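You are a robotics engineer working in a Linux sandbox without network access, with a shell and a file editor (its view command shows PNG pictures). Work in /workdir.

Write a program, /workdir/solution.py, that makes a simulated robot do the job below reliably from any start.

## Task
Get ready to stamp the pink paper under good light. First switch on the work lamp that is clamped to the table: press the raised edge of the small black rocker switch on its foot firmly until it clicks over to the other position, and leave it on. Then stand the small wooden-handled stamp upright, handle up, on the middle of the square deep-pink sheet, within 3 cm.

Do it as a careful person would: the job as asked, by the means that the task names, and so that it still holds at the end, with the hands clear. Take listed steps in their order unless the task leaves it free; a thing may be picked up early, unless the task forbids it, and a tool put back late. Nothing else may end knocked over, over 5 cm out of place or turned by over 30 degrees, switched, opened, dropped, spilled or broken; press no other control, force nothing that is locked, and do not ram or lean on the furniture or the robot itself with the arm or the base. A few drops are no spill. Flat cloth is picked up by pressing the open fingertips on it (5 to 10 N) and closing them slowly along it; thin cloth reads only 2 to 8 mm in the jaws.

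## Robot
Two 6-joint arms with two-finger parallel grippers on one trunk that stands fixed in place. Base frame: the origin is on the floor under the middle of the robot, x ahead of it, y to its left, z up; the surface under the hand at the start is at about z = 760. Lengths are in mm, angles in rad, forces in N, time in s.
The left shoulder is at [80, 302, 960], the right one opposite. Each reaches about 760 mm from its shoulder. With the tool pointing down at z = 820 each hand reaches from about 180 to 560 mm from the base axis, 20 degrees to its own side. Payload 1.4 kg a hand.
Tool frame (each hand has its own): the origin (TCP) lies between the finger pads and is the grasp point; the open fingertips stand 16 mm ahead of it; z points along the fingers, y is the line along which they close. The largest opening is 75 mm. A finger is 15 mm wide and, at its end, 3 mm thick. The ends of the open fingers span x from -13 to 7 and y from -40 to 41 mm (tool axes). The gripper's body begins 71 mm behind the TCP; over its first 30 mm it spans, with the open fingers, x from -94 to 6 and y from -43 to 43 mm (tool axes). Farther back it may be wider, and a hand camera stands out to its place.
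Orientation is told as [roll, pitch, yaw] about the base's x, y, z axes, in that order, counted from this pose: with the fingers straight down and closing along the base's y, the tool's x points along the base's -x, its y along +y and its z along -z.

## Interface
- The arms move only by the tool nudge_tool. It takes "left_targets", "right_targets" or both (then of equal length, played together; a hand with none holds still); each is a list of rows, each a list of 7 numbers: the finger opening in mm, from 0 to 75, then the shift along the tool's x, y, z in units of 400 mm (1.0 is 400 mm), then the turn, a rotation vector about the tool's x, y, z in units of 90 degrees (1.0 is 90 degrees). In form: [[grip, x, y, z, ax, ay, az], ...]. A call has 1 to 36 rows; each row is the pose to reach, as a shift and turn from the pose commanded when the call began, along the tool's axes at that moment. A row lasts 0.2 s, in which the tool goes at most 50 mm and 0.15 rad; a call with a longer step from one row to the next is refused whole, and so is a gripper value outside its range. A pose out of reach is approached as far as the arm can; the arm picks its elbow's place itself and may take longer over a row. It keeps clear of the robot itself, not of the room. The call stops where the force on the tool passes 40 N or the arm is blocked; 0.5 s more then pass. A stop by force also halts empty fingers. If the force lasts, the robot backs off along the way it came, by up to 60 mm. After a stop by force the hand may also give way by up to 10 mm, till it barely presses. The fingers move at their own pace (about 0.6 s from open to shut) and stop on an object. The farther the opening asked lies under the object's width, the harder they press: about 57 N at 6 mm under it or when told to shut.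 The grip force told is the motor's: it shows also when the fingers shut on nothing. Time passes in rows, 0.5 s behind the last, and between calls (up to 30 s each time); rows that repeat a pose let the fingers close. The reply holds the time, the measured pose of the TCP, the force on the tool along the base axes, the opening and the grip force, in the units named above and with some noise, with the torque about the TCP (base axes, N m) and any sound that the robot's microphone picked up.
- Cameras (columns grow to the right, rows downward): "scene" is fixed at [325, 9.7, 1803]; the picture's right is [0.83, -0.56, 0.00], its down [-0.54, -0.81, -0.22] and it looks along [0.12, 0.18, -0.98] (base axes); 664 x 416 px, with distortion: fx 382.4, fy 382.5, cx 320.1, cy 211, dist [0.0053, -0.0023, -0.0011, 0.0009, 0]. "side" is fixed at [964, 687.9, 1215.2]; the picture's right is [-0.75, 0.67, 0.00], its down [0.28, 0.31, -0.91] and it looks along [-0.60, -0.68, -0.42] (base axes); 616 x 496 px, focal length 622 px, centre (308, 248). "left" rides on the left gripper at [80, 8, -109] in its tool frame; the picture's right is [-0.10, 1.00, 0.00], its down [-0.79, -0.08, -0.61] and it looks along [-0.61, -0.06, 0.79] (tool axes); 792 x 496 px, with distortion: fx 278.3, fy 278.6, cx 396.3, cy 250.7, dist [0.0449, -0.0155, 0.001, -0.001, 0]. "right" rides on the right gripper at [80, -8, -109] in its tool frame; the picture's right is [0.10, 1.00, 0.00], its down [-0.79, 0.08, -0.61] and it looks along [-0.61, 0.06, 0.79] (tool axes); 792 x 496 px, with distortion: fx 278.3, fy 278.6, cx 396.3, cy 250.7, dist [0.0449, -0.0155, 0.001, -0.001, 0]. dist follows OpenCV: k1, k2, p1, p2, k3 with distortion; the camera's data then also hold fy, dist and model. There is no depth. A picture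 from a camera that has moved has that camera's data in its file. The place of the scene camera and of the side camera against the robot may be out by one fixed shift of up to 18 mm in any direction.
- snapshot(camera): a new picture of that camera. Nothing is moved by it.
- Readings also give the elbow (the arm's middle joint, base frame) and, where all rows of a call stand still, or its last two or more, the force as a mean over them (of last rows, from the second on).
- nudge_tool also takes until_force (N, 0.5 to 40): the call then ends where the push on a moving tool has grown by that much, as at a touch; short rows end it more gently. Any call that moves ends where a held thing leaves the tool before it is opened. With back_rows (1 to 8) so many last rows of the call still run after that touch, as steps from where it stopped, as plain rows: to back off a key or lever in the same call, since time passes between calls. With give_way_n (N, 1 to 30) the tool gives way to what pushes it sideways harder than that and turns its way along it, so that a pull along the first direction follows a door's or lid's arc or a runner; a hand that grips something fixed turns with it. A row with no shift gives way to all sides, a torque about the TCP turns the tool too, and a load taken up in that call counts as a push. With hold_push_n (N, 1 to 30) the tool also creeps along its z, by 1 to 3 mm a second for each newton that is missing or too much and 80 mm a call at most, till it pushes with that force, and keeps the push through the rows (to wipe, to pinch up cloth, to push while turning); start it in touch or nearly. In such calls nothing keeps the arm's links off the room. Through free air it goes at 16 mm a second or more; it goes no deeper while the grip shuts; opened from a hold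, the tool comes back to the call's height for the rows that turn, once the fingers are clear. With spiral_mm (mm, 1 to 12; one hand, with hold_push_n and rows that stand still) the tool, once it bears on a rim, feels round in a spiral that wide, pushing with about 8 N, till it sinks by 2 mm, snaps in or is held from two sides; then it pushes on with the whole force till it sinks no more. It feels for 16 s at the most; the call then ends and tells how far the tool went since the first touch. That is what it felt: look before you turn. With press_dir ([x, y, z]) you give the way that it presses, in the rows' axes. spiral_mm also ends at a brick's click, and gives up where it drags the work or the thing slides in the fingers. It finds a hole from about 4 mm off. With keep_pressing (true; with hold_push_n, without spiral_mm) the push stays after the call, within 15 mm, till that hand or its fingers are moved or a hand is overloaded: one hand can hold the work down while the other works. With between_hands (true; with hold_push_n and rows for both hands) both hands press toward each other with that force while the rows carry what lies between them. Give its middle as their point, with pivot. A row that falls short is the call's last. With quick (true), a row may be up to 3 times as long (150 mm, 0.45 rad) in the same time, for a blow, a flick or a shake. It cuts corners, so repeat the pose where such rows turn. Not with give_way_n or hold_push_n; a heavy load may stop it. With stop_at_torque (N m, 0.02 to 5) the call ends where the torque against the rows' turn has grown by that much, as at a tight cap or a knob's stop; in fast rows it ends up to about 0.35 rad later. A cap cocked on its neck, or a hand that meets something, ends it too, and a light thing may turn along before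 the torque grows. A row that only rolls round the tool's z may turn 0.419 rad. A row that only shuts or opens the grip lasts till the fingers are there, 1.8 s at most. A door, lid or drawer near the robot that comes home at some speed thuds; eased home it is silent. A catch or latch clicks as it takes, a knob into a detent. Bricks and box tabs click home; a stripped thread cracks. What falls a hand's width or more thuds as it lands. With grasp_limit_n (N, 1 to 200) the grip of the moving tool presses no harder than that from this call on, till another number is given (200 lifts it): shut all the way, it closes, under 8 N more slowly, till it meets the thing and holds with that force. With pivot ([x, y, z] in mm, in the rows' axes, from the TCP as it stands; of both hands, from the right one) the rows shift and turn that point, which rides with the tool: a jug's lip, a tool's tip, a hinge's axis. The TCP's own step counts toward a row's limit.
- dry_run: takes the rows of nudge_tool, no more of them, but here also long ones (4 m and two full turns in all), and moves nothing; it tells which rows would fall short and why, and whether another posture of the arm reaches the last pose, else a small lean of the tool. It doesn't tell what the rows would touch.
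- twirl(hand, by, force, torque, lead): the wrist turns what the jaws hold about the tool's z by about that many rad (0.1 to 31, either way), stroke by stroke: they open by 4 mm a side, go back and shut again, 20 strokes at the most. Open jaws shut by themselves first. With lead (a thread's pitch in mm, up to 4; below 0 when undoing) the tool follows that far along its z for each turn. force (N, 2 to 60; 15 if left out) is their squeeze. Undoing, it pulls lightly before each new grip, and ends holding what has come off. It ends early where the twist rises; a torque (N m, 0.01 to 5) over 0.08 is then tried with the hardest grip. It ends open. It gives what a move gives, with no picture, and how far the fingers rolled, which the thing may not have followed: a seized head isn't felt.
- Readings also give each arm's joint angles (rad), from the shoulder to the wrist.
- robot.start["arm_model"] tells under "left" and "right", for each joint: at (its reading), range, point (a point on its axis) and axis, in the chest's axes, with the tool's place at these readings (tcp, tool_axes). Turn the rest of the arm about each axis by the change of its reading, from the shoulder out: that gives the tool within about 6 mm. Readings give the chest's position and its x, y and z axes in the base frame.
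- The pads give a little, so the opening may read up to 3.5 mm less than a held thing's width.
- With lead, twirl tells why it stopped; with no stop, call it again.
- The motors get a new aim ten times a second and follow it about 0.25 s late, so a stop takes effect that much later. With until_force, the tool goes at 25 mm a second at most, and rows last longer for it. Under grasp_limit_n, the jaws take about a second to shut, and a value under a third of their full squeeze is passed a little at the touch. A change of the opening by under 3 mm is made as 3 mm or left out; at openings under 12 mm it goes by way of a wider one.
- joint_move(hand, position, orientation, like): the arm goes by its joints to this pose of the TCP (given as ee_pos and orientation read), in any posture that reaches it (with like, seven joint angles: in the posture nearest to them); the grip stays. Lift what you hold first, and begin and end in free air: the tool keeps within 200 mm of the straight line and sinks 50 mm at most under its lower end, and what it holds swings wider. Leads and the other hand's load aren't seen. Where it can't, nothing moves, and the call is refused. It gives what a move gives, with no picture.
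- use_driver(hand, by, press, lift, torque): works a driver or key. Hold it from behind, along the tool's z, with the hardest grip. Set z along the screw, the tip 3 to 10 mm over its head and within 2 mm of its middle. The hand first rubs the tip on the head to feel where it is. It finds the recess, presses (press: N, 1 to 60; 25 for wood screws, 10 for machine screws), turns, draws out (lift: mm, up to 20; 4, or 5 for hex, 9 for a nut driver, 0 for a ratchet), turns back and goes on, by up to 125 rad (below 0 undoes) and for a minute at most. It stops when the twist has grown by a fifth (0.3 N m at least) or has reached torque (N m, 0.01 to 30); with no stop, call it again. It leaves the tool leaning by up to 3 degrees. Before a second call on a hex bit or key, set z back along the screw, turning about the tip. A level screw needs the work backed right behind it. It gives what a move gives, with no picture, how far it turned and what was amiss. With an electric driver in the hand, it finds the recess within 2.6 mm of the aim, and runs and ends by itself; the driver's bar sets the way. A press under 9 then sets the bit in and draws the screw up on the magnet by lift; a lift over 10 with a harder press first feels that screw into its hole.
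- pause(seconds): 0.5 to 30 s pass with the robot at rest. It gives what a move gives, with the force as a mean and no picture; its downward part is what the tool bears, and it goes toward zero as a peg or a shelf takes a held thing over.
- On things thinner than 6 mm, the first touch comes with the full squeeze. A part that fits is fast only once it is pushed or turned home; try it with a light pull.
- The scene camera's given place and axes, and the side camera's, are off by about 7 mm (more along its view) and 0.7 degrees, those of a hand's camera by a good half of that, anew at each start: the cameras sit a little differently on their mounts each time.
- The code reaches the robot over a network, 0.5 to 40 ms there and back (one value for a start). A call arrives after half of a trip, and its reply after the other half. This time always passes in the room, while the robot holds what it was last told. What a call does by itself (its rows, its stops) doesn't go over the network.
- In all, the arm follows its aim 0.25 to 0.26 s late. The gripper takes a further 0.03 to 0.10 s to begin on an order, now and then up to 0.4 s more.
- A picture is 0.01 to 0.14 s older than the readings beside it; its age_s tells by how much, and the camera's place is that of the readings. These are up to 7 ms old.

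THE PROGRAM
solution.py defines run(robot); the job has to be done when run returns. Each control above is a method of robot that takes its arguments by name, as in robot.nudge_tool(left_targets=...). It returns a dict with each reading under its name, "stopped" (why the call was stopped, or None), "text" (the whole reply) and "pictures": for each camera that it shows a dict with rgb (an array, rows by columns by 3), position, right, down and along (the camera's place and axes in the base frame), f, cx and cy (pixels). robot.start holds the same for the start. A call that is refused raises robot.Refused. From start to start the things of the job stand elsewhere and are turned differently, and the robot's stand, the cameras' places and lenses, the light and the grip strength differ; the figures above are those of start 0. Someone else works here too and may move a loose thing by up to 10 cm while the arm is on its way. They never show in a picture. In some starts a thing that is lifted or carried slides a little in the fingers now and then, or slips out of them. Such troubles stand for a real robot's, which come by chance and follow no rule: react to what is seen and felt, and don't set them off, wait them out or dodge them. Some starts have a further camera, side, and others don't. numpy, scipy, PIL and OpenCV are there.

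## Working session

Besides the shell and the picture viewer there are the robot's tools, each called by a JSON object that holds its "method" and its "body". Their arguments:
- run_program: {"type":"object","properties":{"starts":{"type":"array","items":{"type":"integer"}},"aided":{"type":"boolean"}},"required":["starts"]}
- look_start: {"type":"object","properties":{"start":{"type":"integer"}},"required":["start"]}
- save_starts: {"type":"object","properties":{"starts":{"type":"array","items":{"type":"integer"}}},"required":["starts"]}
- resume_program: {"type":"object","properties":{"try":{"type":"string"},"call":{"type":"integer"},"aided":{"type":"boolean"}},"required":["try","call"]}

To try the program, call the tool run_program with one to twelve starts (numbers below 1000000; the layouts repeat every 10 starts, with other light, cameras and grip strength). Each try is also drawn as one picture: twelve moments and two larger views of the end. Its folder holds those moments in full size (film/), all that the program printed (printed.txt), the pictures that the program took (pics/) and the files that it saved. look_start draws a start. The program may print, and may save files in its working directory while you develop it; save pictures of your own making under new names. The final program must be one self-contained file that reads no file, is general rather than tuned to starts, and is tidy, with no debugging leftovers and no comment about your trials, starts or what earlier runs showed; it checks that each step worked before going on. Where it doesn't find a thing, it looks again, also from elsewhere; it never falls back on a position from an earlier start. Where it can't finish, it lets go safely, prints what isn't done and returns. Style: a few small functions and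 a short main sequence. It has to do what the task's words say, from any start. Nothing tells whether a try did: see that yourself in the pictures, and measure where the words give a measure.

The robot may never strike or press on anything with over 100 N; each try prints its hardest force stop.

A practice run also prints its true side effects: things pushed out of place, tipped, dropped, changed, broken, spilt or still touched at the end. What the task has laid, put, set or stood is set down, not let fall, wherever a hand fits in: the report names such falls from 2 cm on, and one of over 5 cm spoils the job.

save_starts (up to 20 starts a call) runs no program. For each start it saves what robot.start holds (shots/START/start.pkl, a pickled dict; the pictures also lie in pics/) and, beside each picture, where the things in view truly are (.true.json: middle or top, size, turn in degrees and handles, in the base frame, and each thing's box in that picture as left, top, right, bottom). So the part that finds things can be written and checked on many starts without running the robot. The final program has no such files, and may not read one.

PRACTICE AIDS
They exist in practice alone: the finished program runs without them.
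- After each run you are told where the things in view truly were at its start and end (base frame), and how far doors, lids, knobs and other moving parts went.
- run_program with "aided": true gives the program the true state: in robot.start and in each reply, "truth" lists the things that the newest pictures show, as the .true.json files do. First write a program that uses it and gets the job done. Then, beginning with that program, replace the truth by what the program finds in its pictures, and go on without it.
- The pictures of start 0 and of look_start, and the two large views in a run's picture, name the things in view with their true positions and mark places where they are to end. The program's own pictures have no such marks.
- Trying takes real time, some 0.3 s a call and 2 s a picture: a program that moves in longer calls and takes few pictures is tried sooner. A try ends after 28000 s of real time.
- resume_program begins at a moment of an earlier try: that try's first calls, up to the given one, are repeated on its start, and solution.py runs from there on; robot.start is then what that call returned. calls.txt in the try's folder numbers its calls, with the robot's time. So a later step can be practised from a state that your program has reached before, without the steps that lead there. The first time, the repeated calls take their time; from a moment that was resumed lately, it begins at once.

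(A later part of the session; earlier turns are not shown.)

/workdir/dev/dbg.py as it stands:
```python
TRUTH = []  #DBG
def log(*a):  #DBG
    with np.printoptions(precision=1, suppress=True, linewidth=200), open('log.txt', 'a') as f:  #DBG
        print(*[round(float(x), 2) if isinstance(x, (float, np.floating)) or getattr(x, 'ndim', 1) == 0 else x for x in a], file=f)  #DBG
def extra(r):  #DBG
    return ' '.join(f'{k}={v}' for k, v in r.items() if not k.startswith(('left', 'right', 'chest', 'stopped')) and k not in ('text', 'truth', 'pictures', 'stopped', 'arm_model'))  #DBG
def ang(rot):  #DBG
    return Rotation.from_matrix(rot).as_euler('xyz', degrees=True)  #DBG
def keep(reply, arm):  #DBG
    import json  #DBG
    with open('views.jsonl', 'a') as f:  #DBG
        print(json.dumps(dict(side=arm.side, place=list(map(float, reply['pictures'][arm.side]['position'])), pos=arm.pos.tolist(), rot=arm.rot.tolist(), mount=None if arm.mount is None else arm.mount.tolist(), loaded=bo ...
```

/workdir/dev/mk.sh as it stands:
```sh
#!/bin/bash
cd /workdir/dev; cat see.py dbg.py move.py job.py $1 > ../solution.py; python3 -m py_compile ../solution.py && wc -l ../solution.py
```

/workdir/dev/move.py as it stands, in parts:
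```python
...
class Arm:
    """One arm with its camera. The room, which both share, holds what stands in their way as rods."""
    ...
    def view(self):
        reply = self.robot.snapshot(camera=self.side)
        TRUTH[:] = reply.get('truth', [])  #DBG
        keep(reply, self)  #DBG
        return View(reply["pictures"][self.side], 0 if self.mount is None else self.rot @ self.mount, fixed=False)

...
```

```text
truly, at the end (base frame, mm): lamp switch middle [635.0, 359.0, 785.0], turned to 11.8 degrees (shut -12.0, open 12.0); star stamp middle [753.0, 218.0, 791.0], turned 30.0 degrees; pink sheet middle [768.0, 210.0, 760.0], its own corners [[688.0, 277.0, 760.0], [701.0, 130.0, 760.0], [849.0, 142.0, 760.0], [836.0, 290.0, 760.0]], 100% lying open; middle table drawer middle [470.0, -400.0, 660.0], slid to 0.0 (shut 0.0, open 320.0); folded white sheet middle [664.0, -412.0, 762.0], its own corners [[717.0, -299.0, 760.0], [757.0, -502.0, 760.0], [756.0, -504.0, 761.0], [713.0, -298.0, 761.0]], 52% lying open; green paper offcut middle [585.0, -125.0, 761.0], its own corners [[565.0, -96.0, 761.0], [595.0, -159.0, 762.0], [605.0, -154.0, 762.0], [576.0, -91.0, 761.0]], 100% lying open; left table drawer middle [470.0, 90.0, 660.0], slid to -0.0 (shut 0.0, open 320.0)
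truly, parts that move: lamp switch turns from -12 (shut) to 12 (open) degrees: -12 at the start, -12 to 11.8 on the way, 11.8 at the end; middle table drawer slides from 0 (shut) to 320 (open) mm: 0 at the start, 0 to 0 on the way, 0 at the end; lamp arm turns from 0 (shut) to 60 (open) degrees: 0 at the start, 0 to 0 on the way, 0 at the end; left table drawer slides from 0 (shut) to 320 (open) mm: -0 at the start, -0 to -0 on the way, -0 at the end; lamp head turns from 0 (shut) to 45 (open) degrees: 0 at the start, 0 to 0 on the way, 0 at the end; blue ink pad lid turns from 0 (shut) to 125 (open) degrees: -0 at the start, -0 to -0 on the way, -0 at the end
stand_stamp: the stamp is not where it was seen

start 41: the program ran to its end; ended at 82 s after 54 calls; force stops 0; side effects: none; picture: runs/025_start41/film.png
truly, at the start (base frame, mm): lamp switch middle [485.0, 210.0, 785.0], turned to -12.0 degrees (shut -12.0, open 12.0); star stamp middle [394.0, -110.0, 791.0], turned -32.0 degrees; pink sheet middle [620.0, 60.0, 760.0], its own corners [[540.0, 127.0, 760.0], [553.0, -20.0, 760.0], [700.0, -7.0, 760.0], [687.0, 140.0, 760.0]], 100% lying open; lamp head middle [484.0, -193.0, 1208.0], turned to 0.0 degrees (shut 0.0, open 45.0); pink woven strip middle [475.0, -135.0, 760.0], its own corners [[454.0, -56.0, 760.0], [471.0, -217.0, 760.0], [496.0, -214.0, 760.0], [479.0, -53.0, 760.0]], 100% lying open; lamp arm middle [485.0, 72.0, 1253.0], turned to 0.0 degrees (shut 0.0, open 60.0); orange woven strip middle [505.0, -132.0, 761.0], its own corners [[484.0, -50.0, 761.0], [501.0, -216.0, 761.0], [526.0, -213.0, 761.0], [509.0, -48.0, 761.0]], 100% lying open; woven paper mat middle [520.0, -130.0, 761.0], its own corners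 [[428.0, -64.0, 760.0], [443.0, -214.0, 760.0], [612.0, -196.0, 760.0], [597.0, -47.0, 760.0]], 100% lying open; purple woven strip middle [535.0, -129.0, 761.0], its own corners [[514.0, -49.0, 760.0], [531.0, -210.0, 760.0], [556.0, -208.0, 760.0], [539.0, -47.0, 760.0]], 100% lying open; green paper offcut middle [435.0, -275.0, 761.0], its own corners [[415.0, -246.0, 761.0], [445.0, -309.0, 762.0], [455.0, -304.0, 762.0], [426.0, -241.0, 761.0]], 100% lying open; white woven strip middle [565.0, -125.0, 761.0], its own corners [[544.0, -44.0, 761.0], [561.0, -209.0, 761.0], [586.0, -207.0, 760.0], [568.0, -42.0, 760.0]], 100% lying open; pink paper offcut middle [485.0, -265.0, 761.0], its own corners [[491.0, -237.0, 761.0], [463.0, -284.0, 761.0], [480.0, -294.0, 761.0], [507.0, -246.0, 761.0]], 100% lying open; purple paper offcut middle [545.0, -288.0, 761.0], its own corners [[521.0, -289.0, 761.0], [563.0, -304.0, 762.0], [569.0, -288.0, 762.0], [527.0, -272.0, 761.0]], 100% lying open
truly, at the end (base frame, mm): lamp switch middle [485.0, 209.0, 785.0], turned to 12.0 degrees (shut -12.0, open 12.0); star stamp middle [624.0, 65.0, 791.0], turned -4.0 degrees; pink sheet middle [621.0, 57.0, 760.0], its own corners [[543.0, 127.0, 760.0], [551.0, -21.0, 760.0], [699.0, -12.0, 760.0], [690.0, 135.0, 760.0]], 100% lying open; green paper offcut middle [435.0, -275.0, 761.0], its own corners [[415.0, -246.0, 761.0], [445.0, -309.0, 762.0], [455.0, -304.0, 762.0], [426.0, -241.0, 761.0]], 100% lying open; pink paper offcut middle [485.0, -265.0, 761.0], its own corners [[491.0, -237.0, 761.0], [463.0, -284.0, 761.0], [480.0, -294.0, 761.0], [507.0, -246.0, 761.0]], 100% lying open; folded white sheet middle [514.0, -562.0, 762.0], its own corners [[567.0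, -449.0, 760.0], [607.0, -653.0, 760.0], [606.0, -654.0, 761.0], [563.0, -448.0, 761.0]], 52% lying open; purple paper offcut middle [545.0, -288.0, 761.0], its own corners [[521.0, -289.0, 761.0], [563.0, -304.0, 762.0], [569.0, -288.0, 762.0], [527.0, -272.0, 761.0]], 100% lying open; pink woven strip middle [475.0, -135.0, 760.0], its own corners [[454.0, -56.0, 760.0], [471.0, -217.0, 760.0], [496.0, -214.0, 760.0], [479.0, -53.0, 760.0]], 100% lying open; orange woven strip middle [505.0, -132.0, 761.0], its own corners [[484.0, -50.0, 761.0], [501.0, -216.0, 761.0], [526.0, -213.0, 761.0], [509.0, -48.0, 761.0]], 100% lying open; artificial rose posy middle [656.0, -360.0, 781.0], turned -90.0 degrees; woven paper mat middle [520.0, -130.0, 761.0], its own corners [[428.0, -64.0, 760.0], [443.0, -214.0, 760.0], [612.0, -196.0, 760.0], [597.0, -47.0, 760.0]], 100% lying open; purple woven strip middle [535.0, -129.0, 761.0], its own corners [[514.0, -49.0, 760.0], [531.0, -210.0, 760.0], [556.0, -208.0, 760.0], [539.0, -47.0, 760.0]], 100% lying open; lamp head middle [484.0, -193.0, 1208.0], turned to 0.0 degrees (shut 0.0, open 45.0); white woven strip middle [565.0, -125.0, 761.0], its own corners [[544.0, -44.0, 761.0], [561.0, -209.0, 761.0], [586.0, -207.0, 760.0], [568.0, -42.0, 760.0]], 100% lying open
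truly, parts that move: lamp switch turns from -12 (shut) to 12 (open) degrees: -12 at the start, -12 to 12 on the way, 12 at the end; lamp head turns from 0 (shut) to 45 (open) degrees: 0 at the start, 0 to 0 on the way, 0 at the end; lamp arm turns from 0 (shut) to 60 (open) degrees: 0 at the start, 0 to 0 on the way, 0 at the end; blue ink pad lid turns from 0 (shut) to 125 (open) degrees: -0 at the start, -0 to -0 on the way, -0 at the end

start 44: the program ran to its end; ended at 79 s after 50 calls; force stops 0; side effects: none; picture: runs/025_start44/film.png
truly, at the start (base frame, mm): lamp switch middle [585.0, 10.0, 785.0], turned to -12.0 degrees (shut -12.0, open 12.0); star stamp middle [333.0, -191.0, 791.0], turned 153.0 degrees; pink sheet middle [720.0, -140.0, 760.0], its own corners [[640.0, -73.0, 760.0], [653.0, -220.0, 760.0], [800.0, -207.0, 760.0], [787.0, -60.0, 760.0]], 100% lying open; lamp arm middle [585.0, -128.0, 1253.0], turned to 0.0 degrees (shut 0.0, open 60.0); left table drawer middle [420.0, -260.0, 660.0], slid to -0.0 (shut 0.0, open 320.0); lamp head middle [584.0, -393.0, 1208.0], turned to 0.0 degrees (shut 0.0, open 45.0); pink woven strip middle [575.0, -335.0, 760.0], its own corners [[554.0, -256.0, 760.0], [571.0, -417.0, 760.0], [596.0, -414.0, 760.0], [579.0, -253.0, 760.0]], 100% lying open; orange woven strip middle [605.0, -332.0, 761.0], its own corners [[584.0, -250.0, 761.0], [601.0, -416.0, 761.0], [626.0, -413.0, 761.0], [609.0, -248.0, 761.0]], 100% lying open
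truly, at the end (base frame, mm): lamp switch middle [585.0, 9.0, 785.0], turned to 12.0 degrees (shut -12.0, open 12.0); star stamp middle [707.0, -137.0, 791.0], turned 118.0 degrees; pink sheet middle [721.0, -139.0, 760.0], its own corners [[639.0, -74.0, 760.0], [655.0, -221.0, 760.0], [802.0, -204.0, 760.0], [786.0, -57.0, 760.0]], 100% lying open; green paper offcut middle [535.0, -475.0, 761.0], its own corners [[515.0, -446.0, 761.0], [544.0, -509.0, 762.0], [555.0, -504.0, 762.0], [526.0, -441.0, 761.0]], 100% lying open; left table drawer middle [420.0, -260.0, 660.0], slid to -0.0 (shut 0.0, open 320.0); pink woven strip middle [575.0, -335.0, 760.0], its own corners [[554.0, -256.0, 760.0], [571.0, -417.0, 760.0], [596.0, -414.0, 760.0], [579.0, -253.0, 760.0]], 100% lying open; pink paper offcut middle [585.0, -465.0, 761.0], its own corners [[591.0, -437.0, 761.0], [563.0, -484.0, 761.0], [580.0, -494.0, 761.0], [607.0, -446.0, 761.0]], 100% lying open; orange woven strip middle [605.0, -332.0, 761.0], its own corners [[584.0, -250.0, 761.0], [601.0, -416.0, 761.0], [626.0, -413.0, 761.0], [609.0, -248.0, 761.0]], 100% lying open; woven paper mat middle [620.0, -330.0, 761.0], its own corners [[528.0, -264.0, 760.0], [543.0, -414.0, 760.0], [712.0, -396.0, 760.0], [697.0, -247.0, 760.0]], 100% lying open; purple woven strip middle [635.0, -329.0, 761.0], its own corners [[614.0, -249.0, 760.0], [631.0, -410.0, 760.0], [656.0, -408.0, 760.0], [639.0, -247.0, 760.0]], 100% lying open; purple paper offcut middle [645.0, -488.0, 761.0], its own corners [[621.0, -489.0, 761.0], [663.0, -504.0, 762.0], [669.0, -488.0, 762.0], [627.0, -472.0, 761.0]], 100% lying open; white woven strip middle [665.0, -325.0, 761.0], its own corners [[644.0, -244.0, 761.0], [661.0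, -409.0, 761.0], [686.0, -407.0, 760.0], [668.0, -242.0, 760.0]], 100% lying open; lamp head middle [584.0, -393.0, 1208.0], turned to 0.0 degrees (shut 0.0, open 45.0); middle table drawer middle [420.0, -750.0, 660.0], slid to 0.0 (shut 0.0, open 320.0)
truly, parts that move: lamp switch turns from -12 (shut) to 12 (open) degrees: -12 at the start, -12 to 12 on the way, 12 at the end; lamp arm turns from 0 (shut) to 60 (open) degrees: 0 at the start, 0 to 0 on the way, 0 at the end; left table drawer slides from 0 (shut) to 320 (open) mm: -0 at the start, -0 to -0 on the way, -0 at the end; lamp head turns from 0 (shut) to 45 (open) degrees: 0 at the start, 0 to 0 on the way, 0 at the end; blue ink pad lid turns from 0 (shut) to 125 (open) degrees: -0 at the start, -0 to -0 on the way, -0 at the end; middle table drawer slides from 0 (shut) to 320 (open) mm: 0 at the start, 0 to 0 on the way, 0 at the end

start 53: the program ran to its end; ended at 76 s after 52 calls; force stops 0; side effects: none; picture: runs/025_start53/film.png
truly, at the start (base frame, mm): lamp switch middle [585.0, 110.0, 785.0], turned to -12.0 degrees (shut -12.0, open 12.0); star stamp middle [567.0, -122.0, 791.0], turned 61.0 degrees; pink sheet middle [720.0, -40.0, 760.0], its own corners [[640.0, 27.0, 760.0], [653.0, -120.0, 760.0], [800.0, -107.0, 760.0], [787.0, 40.0, 760.0]], 100% lying open; left table drawer middle [420.0, -160.0, 660.0], slid to -0.0 (shut 0.0, open 320.0); lamp arm middle [585.0, -28.0, 1253.0], turned to 0.0 degrees (shut 0.0, open 60.0); lamp head middle [584.0, -293.0, 1208.0], turned to 0.0 degrees (shut 0.0, open 45.0); pink woven strip middle [575.0, -235.0, 760.0], its own corners [[554.0, -156.0, 760.0], [571.0, -317.0, 760.0], [596.0,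 -314.0, 760.0], [579.0, -153.0, 760.0]], 100% lying open
truly, at the end (base frame, mm): lamp switch middle [585.0, 109.0, 785.0], turned to 11.8 degrees (shut -12.0, open 12.0); star stamp middle [712.0, -43.0, 791.0], turned 63.0 degrees; pink sheet middle [724.0, -43.0, 760.0], its own corners [[648.0, 29.0, 760.0], [652.0, -119.0, 760.0], [800.0, -116.0, 760.0], [796.0, 32.0, 760.0]], 100% lying open; green paper offcut middle [535.0, -375.0, 761.0], its own corners [[515.0, -346.0, 761.0], [545.0, -409.0, 762.0], [555.0, -404.0, 762.0], [526.0, -341.0, 761.0]], 100% lying open; pink woven strip middle [575.0, -235.0, 760.0], its own corners [[554.0, -156.0, 760.0], [571.0, -317.0, 760.0], [596.0, -314.0, 760.0], [579.0, -153.0, 760.0]], 100% lying open; middle table drawer middle [420.0, -650.0, 660.0], slid to 0.0 (shut 0.0, open 320.0); orange woven strip middle [605.0, -232.0, 761.0], its own corners [[584.0, -150.0, 761.0], [601.0, -316.0, 761.0], [626.0, -313.0, 761.0], [609.0, -148.0, 761.0]], 100% lying open; woven paper mat middle [620.0, -230.0, 761.0], its own corners [[528.0, -164.0, 760.0], [543.0, -314.0, 760.0], [712.0, -296.0, 760.0], [697.0, -147.0, 760.0]], 100% lying open; purple woven strip middle [635.0, -229.0, 761.0], its own corners [[614.0, -149.0, 760.0], [631.0, -310.0, 760.0], [656.0, -308.0, 760.0], [639.0, -147.0, 760.0]], 100% lying open; lamp head middle [584.0, -293.0, 1208.0], turned to 0.0 degrees (shut 0.0, open 45.0); white woven strip middle [665.0, -225.0, 761.0], its own corners [[644.0, -144.0, 761.0], [661.0, -309.0, 761.0], [686.0, -307.0, 760.0], [668.0, -142.0, 760.0]], 100% lying open; folded white sheet middle [614.0, -662.0, 762.0], its own corners [[667.0, -549.0, 760.0], [707.0, -753.0, 760.0], [706.0, -754.0, 761.0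], [663.0, -548.0, 761.0]], 52% lying open
truly, parts that move: lamp switch turns from -12 (shut) to 12 (open) degrees: -12 at the start, -12 to 12 on the way, 11.8 at the end; left table drawer slides from 0 (shut) to 320 (open) mm: -0 at the start, -0 to -0 on the way, -0 at the end; lamp arm turns from 0 (shut) to 60 (open) degrees: 0 at the start, 0 to 0 on the way, 0 at the end; lamp head turns from 0 (shut) to 45 (open) degrees: 0 at the start, 0 to 0 on the way, 0 at the end; middle table drawer slides from 0 (shut) to 320 (open) mm: 0 at the start, 0 to 0 on the way, 0 at the end; blue ink pad lid turns from 0 (shut) to 125 (open) degrees: -0 at the start, -0 to -0 on the way, -0 at the end; red ink pad lid turns from 0 (shut) to 125 (open) degrees: -0 at the start, -0 to -0 on the way, -0 at the end
```

```bash
cd /workdir/runs; for d in 025_*; do echo "== $d"; grep -E "^(TOUCH|SWITCH|plan carry|RESULT|TROUBLE|touched|fingers)" $d/log.txt | sed -E 's/ +/ /g' | cut -c1-110 | tr '\n' ';'; echo; done; grep -h "^found" 025_*/log.txt | awk '{print $2,$3,$NF}' | sort | awk '{printf "%s %s %s; ",$1,$2,$3}'; echo; grep -v '^   [lr] \|^  to' 025_start50/log.txt | sed -n '/plan carry/,$p' | cut -c1-140
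```

```text
== 025_start41
fingers left [ 3.2 0.1 -1.5] 0.55;TOUCH [ 4. -0.9 -1.9] tip [ 3.2 -11.1 29.5] 0.73 [-12.0];SWITCH click angle 16.1 0.8 [12.0];plan carry left 1 0 57.8 36.0 -52.99 -24.71;touched -1.7;RESULT [ 2.8 7.2 -0.4] [ 5.2 5.7 -3.3] 0.76 0.83 true [ 3. 8. 31.];
== 025_start44
fingers right [-5.6 3.5 1.6] 0.57;TOUCH [0.9 0.1 0.9] tip [-0.3 -8.5 33.3] 0.7 [-11.4];SWITCH click angle 11.91 0.77 [12.0];plan carry right 1 0 47.6 57.0 52.49 14.12;touched -1.6;RESULT [-13.1 1.8 0.8] [-10.4 2.7 -1. ] 0.69 0.69 true [-14. 2. 31.];
== 025_start49
fingers left [ 1.5 -0.3 -0.7] 0.51;TOUCH [ 1.6 0.2 -2.9] tip [ 0.9 -7.5 29. ] 0.74 [-11.3];SWITCH click angle 12.3 0.79 [12.0];plan carry left 1 0 50.4 33.0 -103.73 -18.66;touched -5.5;RESULT [-2.3 3.4 0.1] [ 0.2 2.2 -3. ] 0.78 0.82 true [-6. 6. 31.];
== 025_start50
fingers left [0.9 0.3 1.5] 0.54;TOUCH [-0.1 -0.3 -2.8] tip [ 0.1 -6.7 30.6] 0.75 [-10.9];SWITCH click angle 9.3 0.72 [11.8];plan carry left 1 0 11.55 60.0 -34.77 -7.09;TROUBLE the stamp is not where it was seen;plan carry left 1 0 11.57 60.0 -45.45 -7.09;touched -1.9;RESULT [-14.2 7.5 0.1] [-4.7 6.5 -5.5] 0.7 0.77 true [-15. 8. 31.];
== 025_start53
fingers left [ 4.3 2.5 -8.8] 0.56;TOUCH [ 2.2 -3. -6.5] tip [ 2.9 -9.2 27.3] 0.7 [12.0];SWITCH click angle 7.78 0.67 [11.8];plan carry right 1 0 27.5 60.0 21.33 23.06;fingers right [2.5 2.2 2.5] 0.57;touched 1.7;RESULT [-8.8 1.9 -0.6] [ 10.3 10.3 -11.4] 0.75 0.8 true [-12. 0. 31.];
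== 025_start67
fingers left [-4.1 -2.1 10.4] 0.58;TOUCH [ 0.9 -1.3 -7.7] tip [ 3. -11.8 23. ] 0.66 [11.9];SWITCH click angle 18.7 0.85 [12.0];plan carry left 1 0 55.4 48.0 -46.33 -26.34;touched 0.9;RESULT [-2.3 12.3 -1. ] [-0.6 11.3 -2.5] 0.71 0.79 true [-2. 12. 32.];
== 025_start72
fingers left [-2.7 1.3 -3.8] 0.55;TOUCH [ 2.6 -0.4 -1.5] tip [ 4.6 -5.5 30.5] 0.7 [-12.0];SWITCH click angle 20.06 0.83 [12.0];plan carry left 1 0 55.2 39.0 -53.52 -22.0;touched 0.2;RESULT [ 2.6 10.1 -0.6] [ 6.6 8.4 -4.4] 0.72 0.83 true [ 2. 10. 31.];
== 025_start75
fingers left [ 6.5 -2.5 -1.2] 0.56;TOUCH [ 1.5 -0.5 -4.4] tip [ 4.4 -8. 26.9] 0.69 [-10.5];SWITCH click angle 20.24 0.79 [12.0];plan carry left 1 0 54.6 42.0 -44.04 -22.25;touched 3.3;RESULT [-3.1 1.3 -0.3] [ 1.2 -0.6 -3.7] 0.7 0.84 true [-3. 2. 31.];
== 025_start88
fingers left [1.5 1.1 0.5] 0.55;TOUCH [ 3.6 -1.6 -2. ] tip [ 5. -8.5 28.8] 0.74 [-11.7];SWITCH click angle 11.65 0.77 [12.0];plan carry left 1 0 58.4 33.0 -32.72 -19.67;touched 1.8;RESULT [-3.9 8. -0.6] [-0.1 6.4 -4.8] 0.74 0.83 true [-3. 8. 31.];
== 025_start99
fingers left [ 0.3 -1.1 11.1] 0.49;TOUCH [ 1.1 0.4 -2.9] tip [ 0.1 -6.6 29.8] 0.73 [-11.5];SWITCH click angle 12.93 0.76 [12.0];plan carry left 1 0 49.0 30.0 -114.26 -19.55;touched -5.6;RESULT [ 3.8 -1.2 -0.2] [ 7.6 -3.1 -4.8] 0.8 0.84 true [ 0. 1. 31.];
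lamp False 0.78; lamp False 0.84; lamp False 0.85; lamp False 0.85; lamp True 0.67; lamp True 0.67; lamp True 0.73; lamp True 0.76; lamp True 0.78; lamp True 0.82; lamp True 0.82; lamp True 0.84; lamp True 0.84; lamp True 0.85; lamp True 0.85; lamp True 0.85; lamp True 0.86; lamp True 0.86; lamp True 0.87; lamp True 0.87; pink sheet 0.72; pink sheet 0.74; pink sheet 0.76; pink sheet 0.86; pink sheet 0.92; pink sheet 0.94; pink sheet 0.94; pink sheet 0.94; pink sheet 0.95; pink sheet 0.95; pink sheet 0.96; stamp False 0.79; stamp False 0.83; stamp False 0.83; stamp True 0.63; stamp True 0.64; stamp True 0.67; stamp True 0.68; stamp True 0.69; stamp True 0.71; stamp True 0.73; stamp True 0.74; stamp True 0.74; stamp True 0.75; stamp True 0.77; stamp True 0.8; stamp True 0.8; stamp True 0.82; stamp True 0.82; stamp True 0.83; stamp True 0.84; stamp True 0.84; 
plan carry left 1 0 11.55 60.0 -34.77 -7.09
see stamp [418.5  92.3 762.9] [0. 0. 9.] 0
TROUBLE the stamp is not where it was seen
found stamp True [386.2 -31.4 759.1] 0.75
found pink sheet True [778.6 210.6 764.4] 0.74
plan carry left 1 0 11.57 60.0 -45.45 -7.09
see stamp [390.8 -43.2 763.2] [  3.7  -1.3 -10. ] 0.94
   miss [  6.1 -19.1   1.7]
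see stamp [388.9 -43.7 764.1] [ 3.2 -1.6 -9.7] 0.92
   miss [-1.2  1.1  0.1]
see stamp [386.9 -43.  764.8] [ 3.6 -0.9 -9.8] 0.86
   miss [-0.8  1.2  2.5]
see stamp [387.2 -41.7 765.4] [  4.2  -1.1 -12.3] 0.82
   miss [-0.3  0.6 -0.2]
see sheet [773.1 213.3 764.8] [ 3.7 -2.1  4.6] 0.89 [[696.0, 219.0, 827.0]]
   held [-2.8 -0.4  7.1] [ 2.5 -3.2 30.4] 0.84 [([743.0, 218.0, 816.0], 0)]
closer [-0.2 -0.1 -0.8] 0.86 [  6.5   4.2 -77.2]
   held [-2.8 -0.4  7.1] [ 2.5 -3.2 30.4] 0.84 [([743.0, 218.0, 816.0], 0)]
 travel left legs 1 here/there 20.72 2.52
touched -1.9
RESULT [-14.2   7.5   0.1] [-4.7  6.5 -5.5] 0.7 0.77 true [-15.   8.  31.]
```

```bash
cd /workdir/dev; cat > e4.py <<'E'


_nudge = Arm.nudge
_state = []


def nudge(self, rows, **options):
    if self.taken_at and len(rows) > 12 and not _state:
        _state.append(1)
        k = int(len(rows) * 0.7)
        grips = [0] * k + [35, 35] + [0] * 40
        self.reply = self.robot.nudge_tool(**{f"{self.side}_targets": [[g, *row] for g, row in zip(grips, rows)]}, **options)
        log('DROPPED', self.reply['text'][:300], self.reply['stopped'])
        self.view()
        log([(t['centre'], t['tilt']) for t in TRUTH if t['name'] == 'star stamp'])
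        return
    _nudge(self, rows, **options)


Arm.nudge = nudge
E
./mk.sh e4.py
```

```text
696 ../solution.py
```

{"method": "run_program", "body": {"starts": [42,46,60], "aided": true}}

```text
start 42: the program ran to its end; ended at 108 s after 74 calls; force stops 0; side effects: none; picture: runs/026_start42/film.png
truly, at the start (base frame, mm): lamp switch middle [485.0, 210.0, 785.0], turned to -12.0 degrees (shut -12.0, open 12.0); star stamp middle [297.0, 53.0, 791.0], turned 100.0 degrees; pink sheet middle [620.0, 60.0, 760.0], its own corners [[540.0, 127.0, 760.0], [553.0, -20.0, 760.0], [700.0, -7.0, 760.0], [687.0, 140.0, 760.0]], 100% lying open; lamp head middle [484.0, -193.0, 1208.0], turned to 0.0 degrees (shut 0.0, open 45.0); pink woven strip middle [475.0, -135.0, 760.0], its own corners [[454.0, -56.0, 760.0], [471.0, -217.0, 760.0], [496.0, -214.0, 760.0], [479.0, -53.0, 760.0]], 100% lying open; lamp arm middle [485.0, 72.0, 1253.0], turned to 0.0 degrees (shut 0.0, open 60.0); orange woven strip middle [505.0, -132.0, 761.0], its own corners [[484.0, -50.0, 761.0], [501.0, -216.0, 761.0], [526.0, -213.0, 761.0], [509.0, -48.0, 761.0]], 100% lying open; woven paper mat middle [520.0, -130.0, 761.0], its own corners [[428.0, -64.0, 760.0], [443.0, -214.0, 760.0], [612.0, -196.0, 760.0], [597.0, -47.0, 760.0]], 100% lying open; purple woven strip middle [535.0, -129.0, 761.0], its own corners [[514.0, -49.0, 760.0], [531.0, -210.0, 760.0], [556.0, -208.0, 760.0], [539.0, -47.0, 760.0]], 100% lying open; green paper offcut middle [435.0, -275.0, 761.0], its own corners [[415.0, -246.0, 761.0], [445.0, -309.0, 762.0], [455.0, -304.0, 762.0], [426.0, -241.0, 761.0]], 100% lying open; pink paper offcut middle [485.0, -265.0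, 761.0], its own corners [[491.0, -237.0, 761.0], [463.0, -284.0, 761.0], [480.0, -294.0, 761.0], [507.0, -246.0, 761.0]], 100% lying open; white woven strip middle [565.0, -125.0, 761.0], its own corners [[544.0, -44.0, 761.0], [561.0, -209.0, 761.0], [586.0, -207.0, 760.0], [568.0, -42.0, 760.0]], 100% lying open; purple paper offcut middle [545.0, -288.0, 761.0], its own corners [[521.0, -289.0, 761.0], [563.0, -304.0, 762.0], [569.0, -288.0, 762.0], [527.0, -272.0, 761.0]], 100% lying open
truly, at the end (base frame, mm): lamp switch middle [485.0, 209.0, 785.0], turned to 12.0 degrees (shut -12.0, open 12.0); star stamp middle [622.0, 59.0, 791.0], turned 129.0 degrees; pink sheet middle [622.0, 60.0, 760.0], its own corners [[543.0, 128.0, 760.0], [554.0, -19.0, 760.0], [701.0, -8.0, 760.0], [690.0, 139.0, 760.0]], 100% lying open; green paper offcut middle [435.0, -275.0, 761.0], its own corners [[415.0, -246.0, 761.0], [445.0, -309.0, 762.0], [455.0, -304.0, 762.0], [426.0, -241.0, 761.0]], 100% lying open; pink paper offcut middle [485.0, -265.0, 761.0], its own corners [[491.0, -237.0, 761.0], [463.0, -284.0, 761.0], [480.0, -294.0, 761.0], [507.0, -246.0, 761.0]], 100% lying open; folded white sheet middle [514.0, -562.0, 762.0], its own corners [[567.0, -449.0, 760.0], [607.0, -653.0, 760.0], [606.0, -654.0, 761.0], [563.0, -448.0, 761.0]], 52% lying open; purple paper offcut middle [545.0, -288.0, 761.0], its own corners [[521.0, -289.0, 761.0], [563.0, -304.0, 762.0], [569.0, -288.0, 762.0], [527.0, -272.0, 761.0]], 100% lying open; pink woven strip middle [475.0, -135.0, 760.0], its own corners [[454.0, -56.0, 760.0], [471.0, -217.0, 760.0], [496.0, -214.0, 760.0], [479.0, -53.0, 760.0]], 100% lying open; artificial rose posy middle [656.0, -360.0, 781.0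], turned -90.0 degrees; orange woven strip middle [505.0, -132.0, 761.0], its own corners [[484.0, -50.0, 761.0], [501.0, -216.0, 761.0], [526.0, -213.0, 761.0], [509.0, -48.0, 761.0]], 100% lying open; woven paper mat middle [520.0, -130.0, 761.0], its own corners [[428.0, -64.0, 760.0], [443.0, -214.0, 760.0], [612.0, -196.0, 760.0], [597.0, -47.0, 760.0]], 100% lying open; purple woven strip middle [535.0, -129.0, 761.0], its own corners [[514.0, -49.0, 760.0], [531.0, -210.0, 760.0], [556.0, -208.0, 760.0], [539.0, -47.0, 760.0]], 100% lying open; lamp head middle [484.0, -193.0, 1208.0], turned to 0.0 degrees (shut 0.0, open 45.0); white woven strip middle [565.0, -125.0, 761.0], its own corners [[544.0, -44.0, 761.0], [561.0, -209.0, 761.0], [586.0, -207.0, 760.0], [568.0, -42.0, 760.0]], 100% lying open
truly, parts that move: lamp switch turns from -12 (shut) to 12 (open) degrees: -12 at the start, -12 to 12 on the way, 12 at the end; lamp head turns from 0 (shut) to 45 (open) degrees: 0 at the start, 0 to 0 on the way, 0 at the end; lamp arm turns from 0 (shut) to 60 (open) degrees: 0 at the start, 0 to 0 on the way, 0 at the end; blue ink pad lid turns from 0 (shut) to 125 (open) degrees: -0 at the start, -0 to -0 on the way, -0 at the end
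stand_stamp: the stamp is not in the fingers

start 46: the program ran to its end; ended at 102 s after 69 calls; force stops 0; side effects: none; picture: runs/026_start46/film.png
truly, at the start (base frame, mm): lamp switch middle [585.0, 10.0, 785.0], turned to -12.0 degrees (shut -12.0, open 12.0); star stamp middle [316.0, -154.0, 791.0], turned 113.0 degrees; pink sheet middle [720.0, -140.0, 760.0], its own corners [[640.0, -73.0, 760.0], [653.0, -220.0, 760.0], [800.0, -207.0, 760.0], [787.0, -60.0, 760.0]], 100% lying open; left table drawer middle [420.0, -260.0, 660.0], slid to -0.0 (shut 0.0, open 320.0); lamp arm middle [585.0, -128.0, 1253.0], turned to 0.0 degrees (shut 0.0, open 60.0); lamp head middle [584.0, -393.0, 1208.0], turned to 0.0 degrees (shut 0.0, open 45.0); pink woven strip middle [575.0, -335.0, 760.0], its own corners [[554.0, -256.0, 760.0], [571.0, -417.0, 760.0], [596.0, -414.0, 760.0], [579.0, -253.0, 760.0]], 100% lying open; orange woven strip middle [605.0, -332.0, 761.0], its own corners [[584.0, -250.0, 761.0], [601.0, -416.0, 761.0], [626.0, -413.0, 761.0], [609.0, -248.0, 761.0]], 100% lying open
truly, at the end (base frame, mm): lamp switch middle [585.0, 9.0, 785.0], turned to 12.0 degrees (shut -12.0, open 12.0); star stamp middle [721.0, -143.0, 791.0], turned 78.0 degrees; pink sheet middle [725.0, -143.0, 760.0], its own corners [[647.0, -73.0, 760.0], [655.0, -221.0, 760.0], [802.0, -213.0, 760.0], [795.0, -66.0, 760.0]], 100% lying open; green paper offcut middle [535.0, -475.0, 761.0], its own corners [[515.0, -446.0, 761.0], [544.0, -509.0, 762.0], [555.0, -504.0, 762.0], [526.0, -441.0, 761.0]], 100% lying open; left table drawer middle [420.0, -260.0, 660.0], slid to -0.0 (shut 0.0, open 320.0); pink woven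 strip middle [575.0, -335.0, 760.0], its own corners [[554.0, -256.0, 760.0], [571.0, -417.0, 760.0], [596.0, -414.0, 760.0], [579.0, -253.0, 760.0]], 100% lying open; pink paper offcut middle [585.0, -465.0, 761.0], its own corners [[591.0, -437.0, 761.0], [563.0, -484.0, 761.0], [580.0, -494.0, 761.0], [607.0, -446.0, 761.0]], 100% lying open; orange woven strip middle [605.0, -332.0, 761.0], its own corners [[584.0, -250.0, 761.0], [601.0, -416.0, 761.0], [626.0, -413.0, 761.0], [609.0, -248.0, 761.0]], 100% lying open; woven paper mat middle [620.0, -330.0, 761.0], its own corners [[528.0, -264.0, 760.0], [543.0, -414.0, 760.0], [712.0, -396.0, 760.0], [697.0, -247.0, 760.0]], 100% lying open; purple woven strip middle [635.0, -329.0, 761.0], its own corners [[614.0, -249.0, 760.0], [631.0, -410.0, 760.0], [656.0, -408.0, 760.0], [639.0, -247.0, 760.0]], 100% lying open; purple paper offcut middle [645.0, -488.0, 761.0], its own corners [[621.0, -489.0, 761.0], [663.0, -504.0, 762.0], [669.0, -488.0, 762.0], [627.0, -472.0, 761.0]], 100% lying open; white woven strip middle [665.0, -325.0, 761.0], its own corners [[644.0, -244.0, 761.0], [661.0, -409.0, 761.0], [686.0, -407.0, 760.0], [668.0, -242.0, 760.0]], 100% lying open; lamp head middle [584.0, -393.0, 1208.0], turned to 0.0 degrees (shut 0.0, open 45.0)
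truly, parts that move: lamp switch turns from -12 (shut) to 12 (open) degrees: -12 at the start, -12 to 12 on the way, 12 at the end; left table drawer slides from 0 (shut) to 320 (open) mm: -0 at the start, -0 to -0 on the way, -0 at the end; lamp arm turns from 0 (shut) to 60 (open) degrees: 0 at the start, 0 to 0 on the way, 0 at the end; lamp head turns from 0 (shut) to 45 (open) degrees: 0 at the start, 0 to 0 on the way, 0 at the end; blue ink pad lid turns from 0 (shut) to 125 (open) degrees: -0 at the start, -0 to -0 on the way, -0 at the end
stand_stamp: the stamp is not in the fingers

start 60: the program ran to its end; ended at 111 s after 74 calls; force stops 0; side effects: none; picture: runs/026_start60/film.png
truly, at the start (base frame, mm): lamp switch middle [635.0, 361.0, 785.0], turned to -12.0 degrees (shut -12.0, open 12.0); star stamp middle [389.0, 64.0, 791.0], turned 9.0 degrees; pink sheet middle [770.0, 210.0, 760.0], its own corners [[690.0, 277.0, 760.0], [703.0, 130.0, 760.0], [850.0, 143.0, 760.0], [837.0, 290.0, 760.0]], 100% lying open; middle table drawer middle [470.0, -400.0, 660.0], slid to 0.0 (shut 0.0, open 320.0); green paper offcut middle [585.0, -125.0, 761.0], its own corners [[565.0, -96.0, 761.0], [595.0, -159.0, 762.0], [605.0, -154.0, 762.0], [576.0, -91.0, 761.0]], 100% lying open; folded white sheet middle [664.0, -412.0, 762.0], its own corners [[717.0, -299.0, 760.0], [757.0, -502.0, 760.0], [756.0, -504.0, 761.0], [713.0, -298.0, 761.0]], 52% lying open; pink paper offcut middle [635.0, -115.0, 761.0], its own corners [[641.0, -87.0, 761.0], [613.0, -134.0, 761.0], [630.0, -144.0, 761.0], [657.0, -96.0, 761.0]], 100% lying open; purple paper offcut middle [695.0, -138.0, 761.0], its own corners [[671.0, -139.0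, 761.0], [713.0, -154.0, 762.0], [719.0, -137.0, 762.0], [677.0, -122.0, 761.0]], 100% lying open; pink woven strip middle [625.0, 15.0, 760.0], its own corners [[604.0, 95.0, 760.0], [621.0, -67.0, 760.0], [646.0, -64.0, 760.0], [629.0, 97.0, 760.0]], 100% lying open; artificial rose posy middle [806.0, -210.0, 781.0], turned -90.0 degrees; lamp arm middle [635.0, 222.0, 1253.0], turned to 0.0 degrees (shut 0.0, open 60.0); orange woven strip middle [655.0, 18.0, 761.0], its own corners [[634.0, 100.0, 761.0], [651.0, -65.0, 761.0], [676.0, -63.0, 761.0], [659.0, 102.0, 761.0]], 100% lying open; woven paper mat middle [670.0, 20.0, 761.0], its own corners [[578.0, 86.0, 760.0], [593.0, -63.0, 760.0], [762.0, -46.0, 760.0], [747.0, 104.0, 760.0]], 100% lying open; red mechanical pencil middle [704.0, -587.0, 764.0], turned 114.0 degrees
truly, at the end (base frame, mm): lamp switch middle [635.0, 359.0, 785.0], turned to 11.8 degrees (shut -12.0, open 12.0); star stamp middle [769.0, 219.0, 791.0], turned 14.0 degrees; pink sheet middle [771.0, 206.0, 760.0], its own corners [[694.0, 277.0, 760.0], [701.0, 129.0, 760.0], [849.0, 136.0, 760.0], [842.0, 284.0, 760.0]], 100% lying open; middle table drawer middle [470.0, -400.0, 660.0], slid to 0.0 (shut 0.0, open 320.0); folded white sheet middle [664.0, -412.0, 762.0], its own corners [[717.0, -299.0, 760.0], [757.0, -502.0, 760.0], [756.0, -504.0, 761.0], [713.0, -298.0, 761.0]], 52% lying open; left table drawer middle [470.0, 90.0, 660.0], slid to -0.0 (shut 0.0, open 320.0); green paper offcut middle [585.0, -125.0, 761.0], its own corners [[565.0, -96.0, 761.0], [595.0, -159.0, 762.0], [605.0, -154.0, 762.0], [576.0, -91.0, 761.0]], 100% lying open
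truly, parts that move: lamp switch turns from -12 (shut) to 12 (open) degrees: -12 at the start, -12 to 11.9 on the way, 11.8 at the end; middle table drawer slides from 0 (shut) to 320 (open) mm: 0 at the start, 0 to 0 on the way, 0 at the end; lamp arm turns from 0 (shut) to 60 (open) degrees: 0 at the start, 0 to 0 on the way, 0 at the end; left table drawer slides from 0 (shut) to 320 (open) mm: -0 at the start, -0 to -0 on the way, -0 at the end; lamp head turns from 0 (shut) to 45 (open) degrees: 0 at the start, 0 to 0 on the way, 0 at the end; blue ink pad lid turns from 0 (shut) to 125 (open) degrees: -0 at the start, -0 to -0 on the way, -0 at the end
stand_stamp: the stamp is not where it was seen
stand_stamp: the stamp is not in the fingers
```

```bash
cd /workdir/runs; for d in 026_*; do echo "== $d"; grep -A9 DROPPED $d/log.txt | grep -v "^left_\|^right_" | cut -c1-140; done
```

```text
== 026_start42
DROPPED t: 64.0
== 026_start46
DROPPED t: 62.2
lef None
== 026_start60
DROPPED t: 71.6
lef None
```

```bash
cd /workdir/runs; for d in 026_*; do echo "== $d"; grep -A18 DROPPED $d/log.txt | grep -v "^left_\|^right_" | cut -c1-140 | head -9; done
```

```text
== 026_start42
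DROPPED t: 64.0
[([483.0, 72.0, 791.0], 0)]
TROUBLE the stamp is not in the fingers
  to [543.3  74.5 860. ]
   l  [542.   75.5 853.5] [ -4. -40. -22.] F [-2.4  0.1 -0.9] w 0.0  t=65.2
 travel left legs 2 here/there 67.93 99.14
  to [314.3 240.6 881.8]
   l  [317.8 239.9 884.4] [ -6. -20.   3.] F [ 1.2 -1.4  0.7] w 0.0  t=68.2
  to [286.6 405.7 910. ]
== 026_start46
DROPPED t: 62.2
lef None
[([548.0, -154.0, 791.0], 0)]
TROUBLE the stamp is not in the fingers
  to [ 646.6 -151.   860. ]
   r  [ 643.9 -152.2  844.4] [ -4. -52.  17.] F [-0.3  0.8 -1.4] w 0.0  t=63.4
  to [ 643.9 -152.2  860. ]
   r  [ 643.9 -152.4  855.3] [ -4. -52.  17.] F [ 0.6 -0.5 -2.6] w 0.0  t=64.5
  to [ 286.6 -405.7  910. ]
== 026_start60
DROPPED t: 71.6
lef None
[([577.0, 151.0, 791.0], 0)]
TROUBLE the stamp is not in the fingers
  to [689.4 209.3 860. ]
   l  [686.6 209.6 846.7] [  5. -57. -13.] F [-3.4  0.9 -1.8] w 0.0  t=72.8
  to [686.6 209.6 860. ]
   l  [687.4 209.  853.1] [  5. -57. -13.] F [-0.3  0.  -2. ] w 0.0  t=73.9
  to [286.6 405.7 910. ]
```

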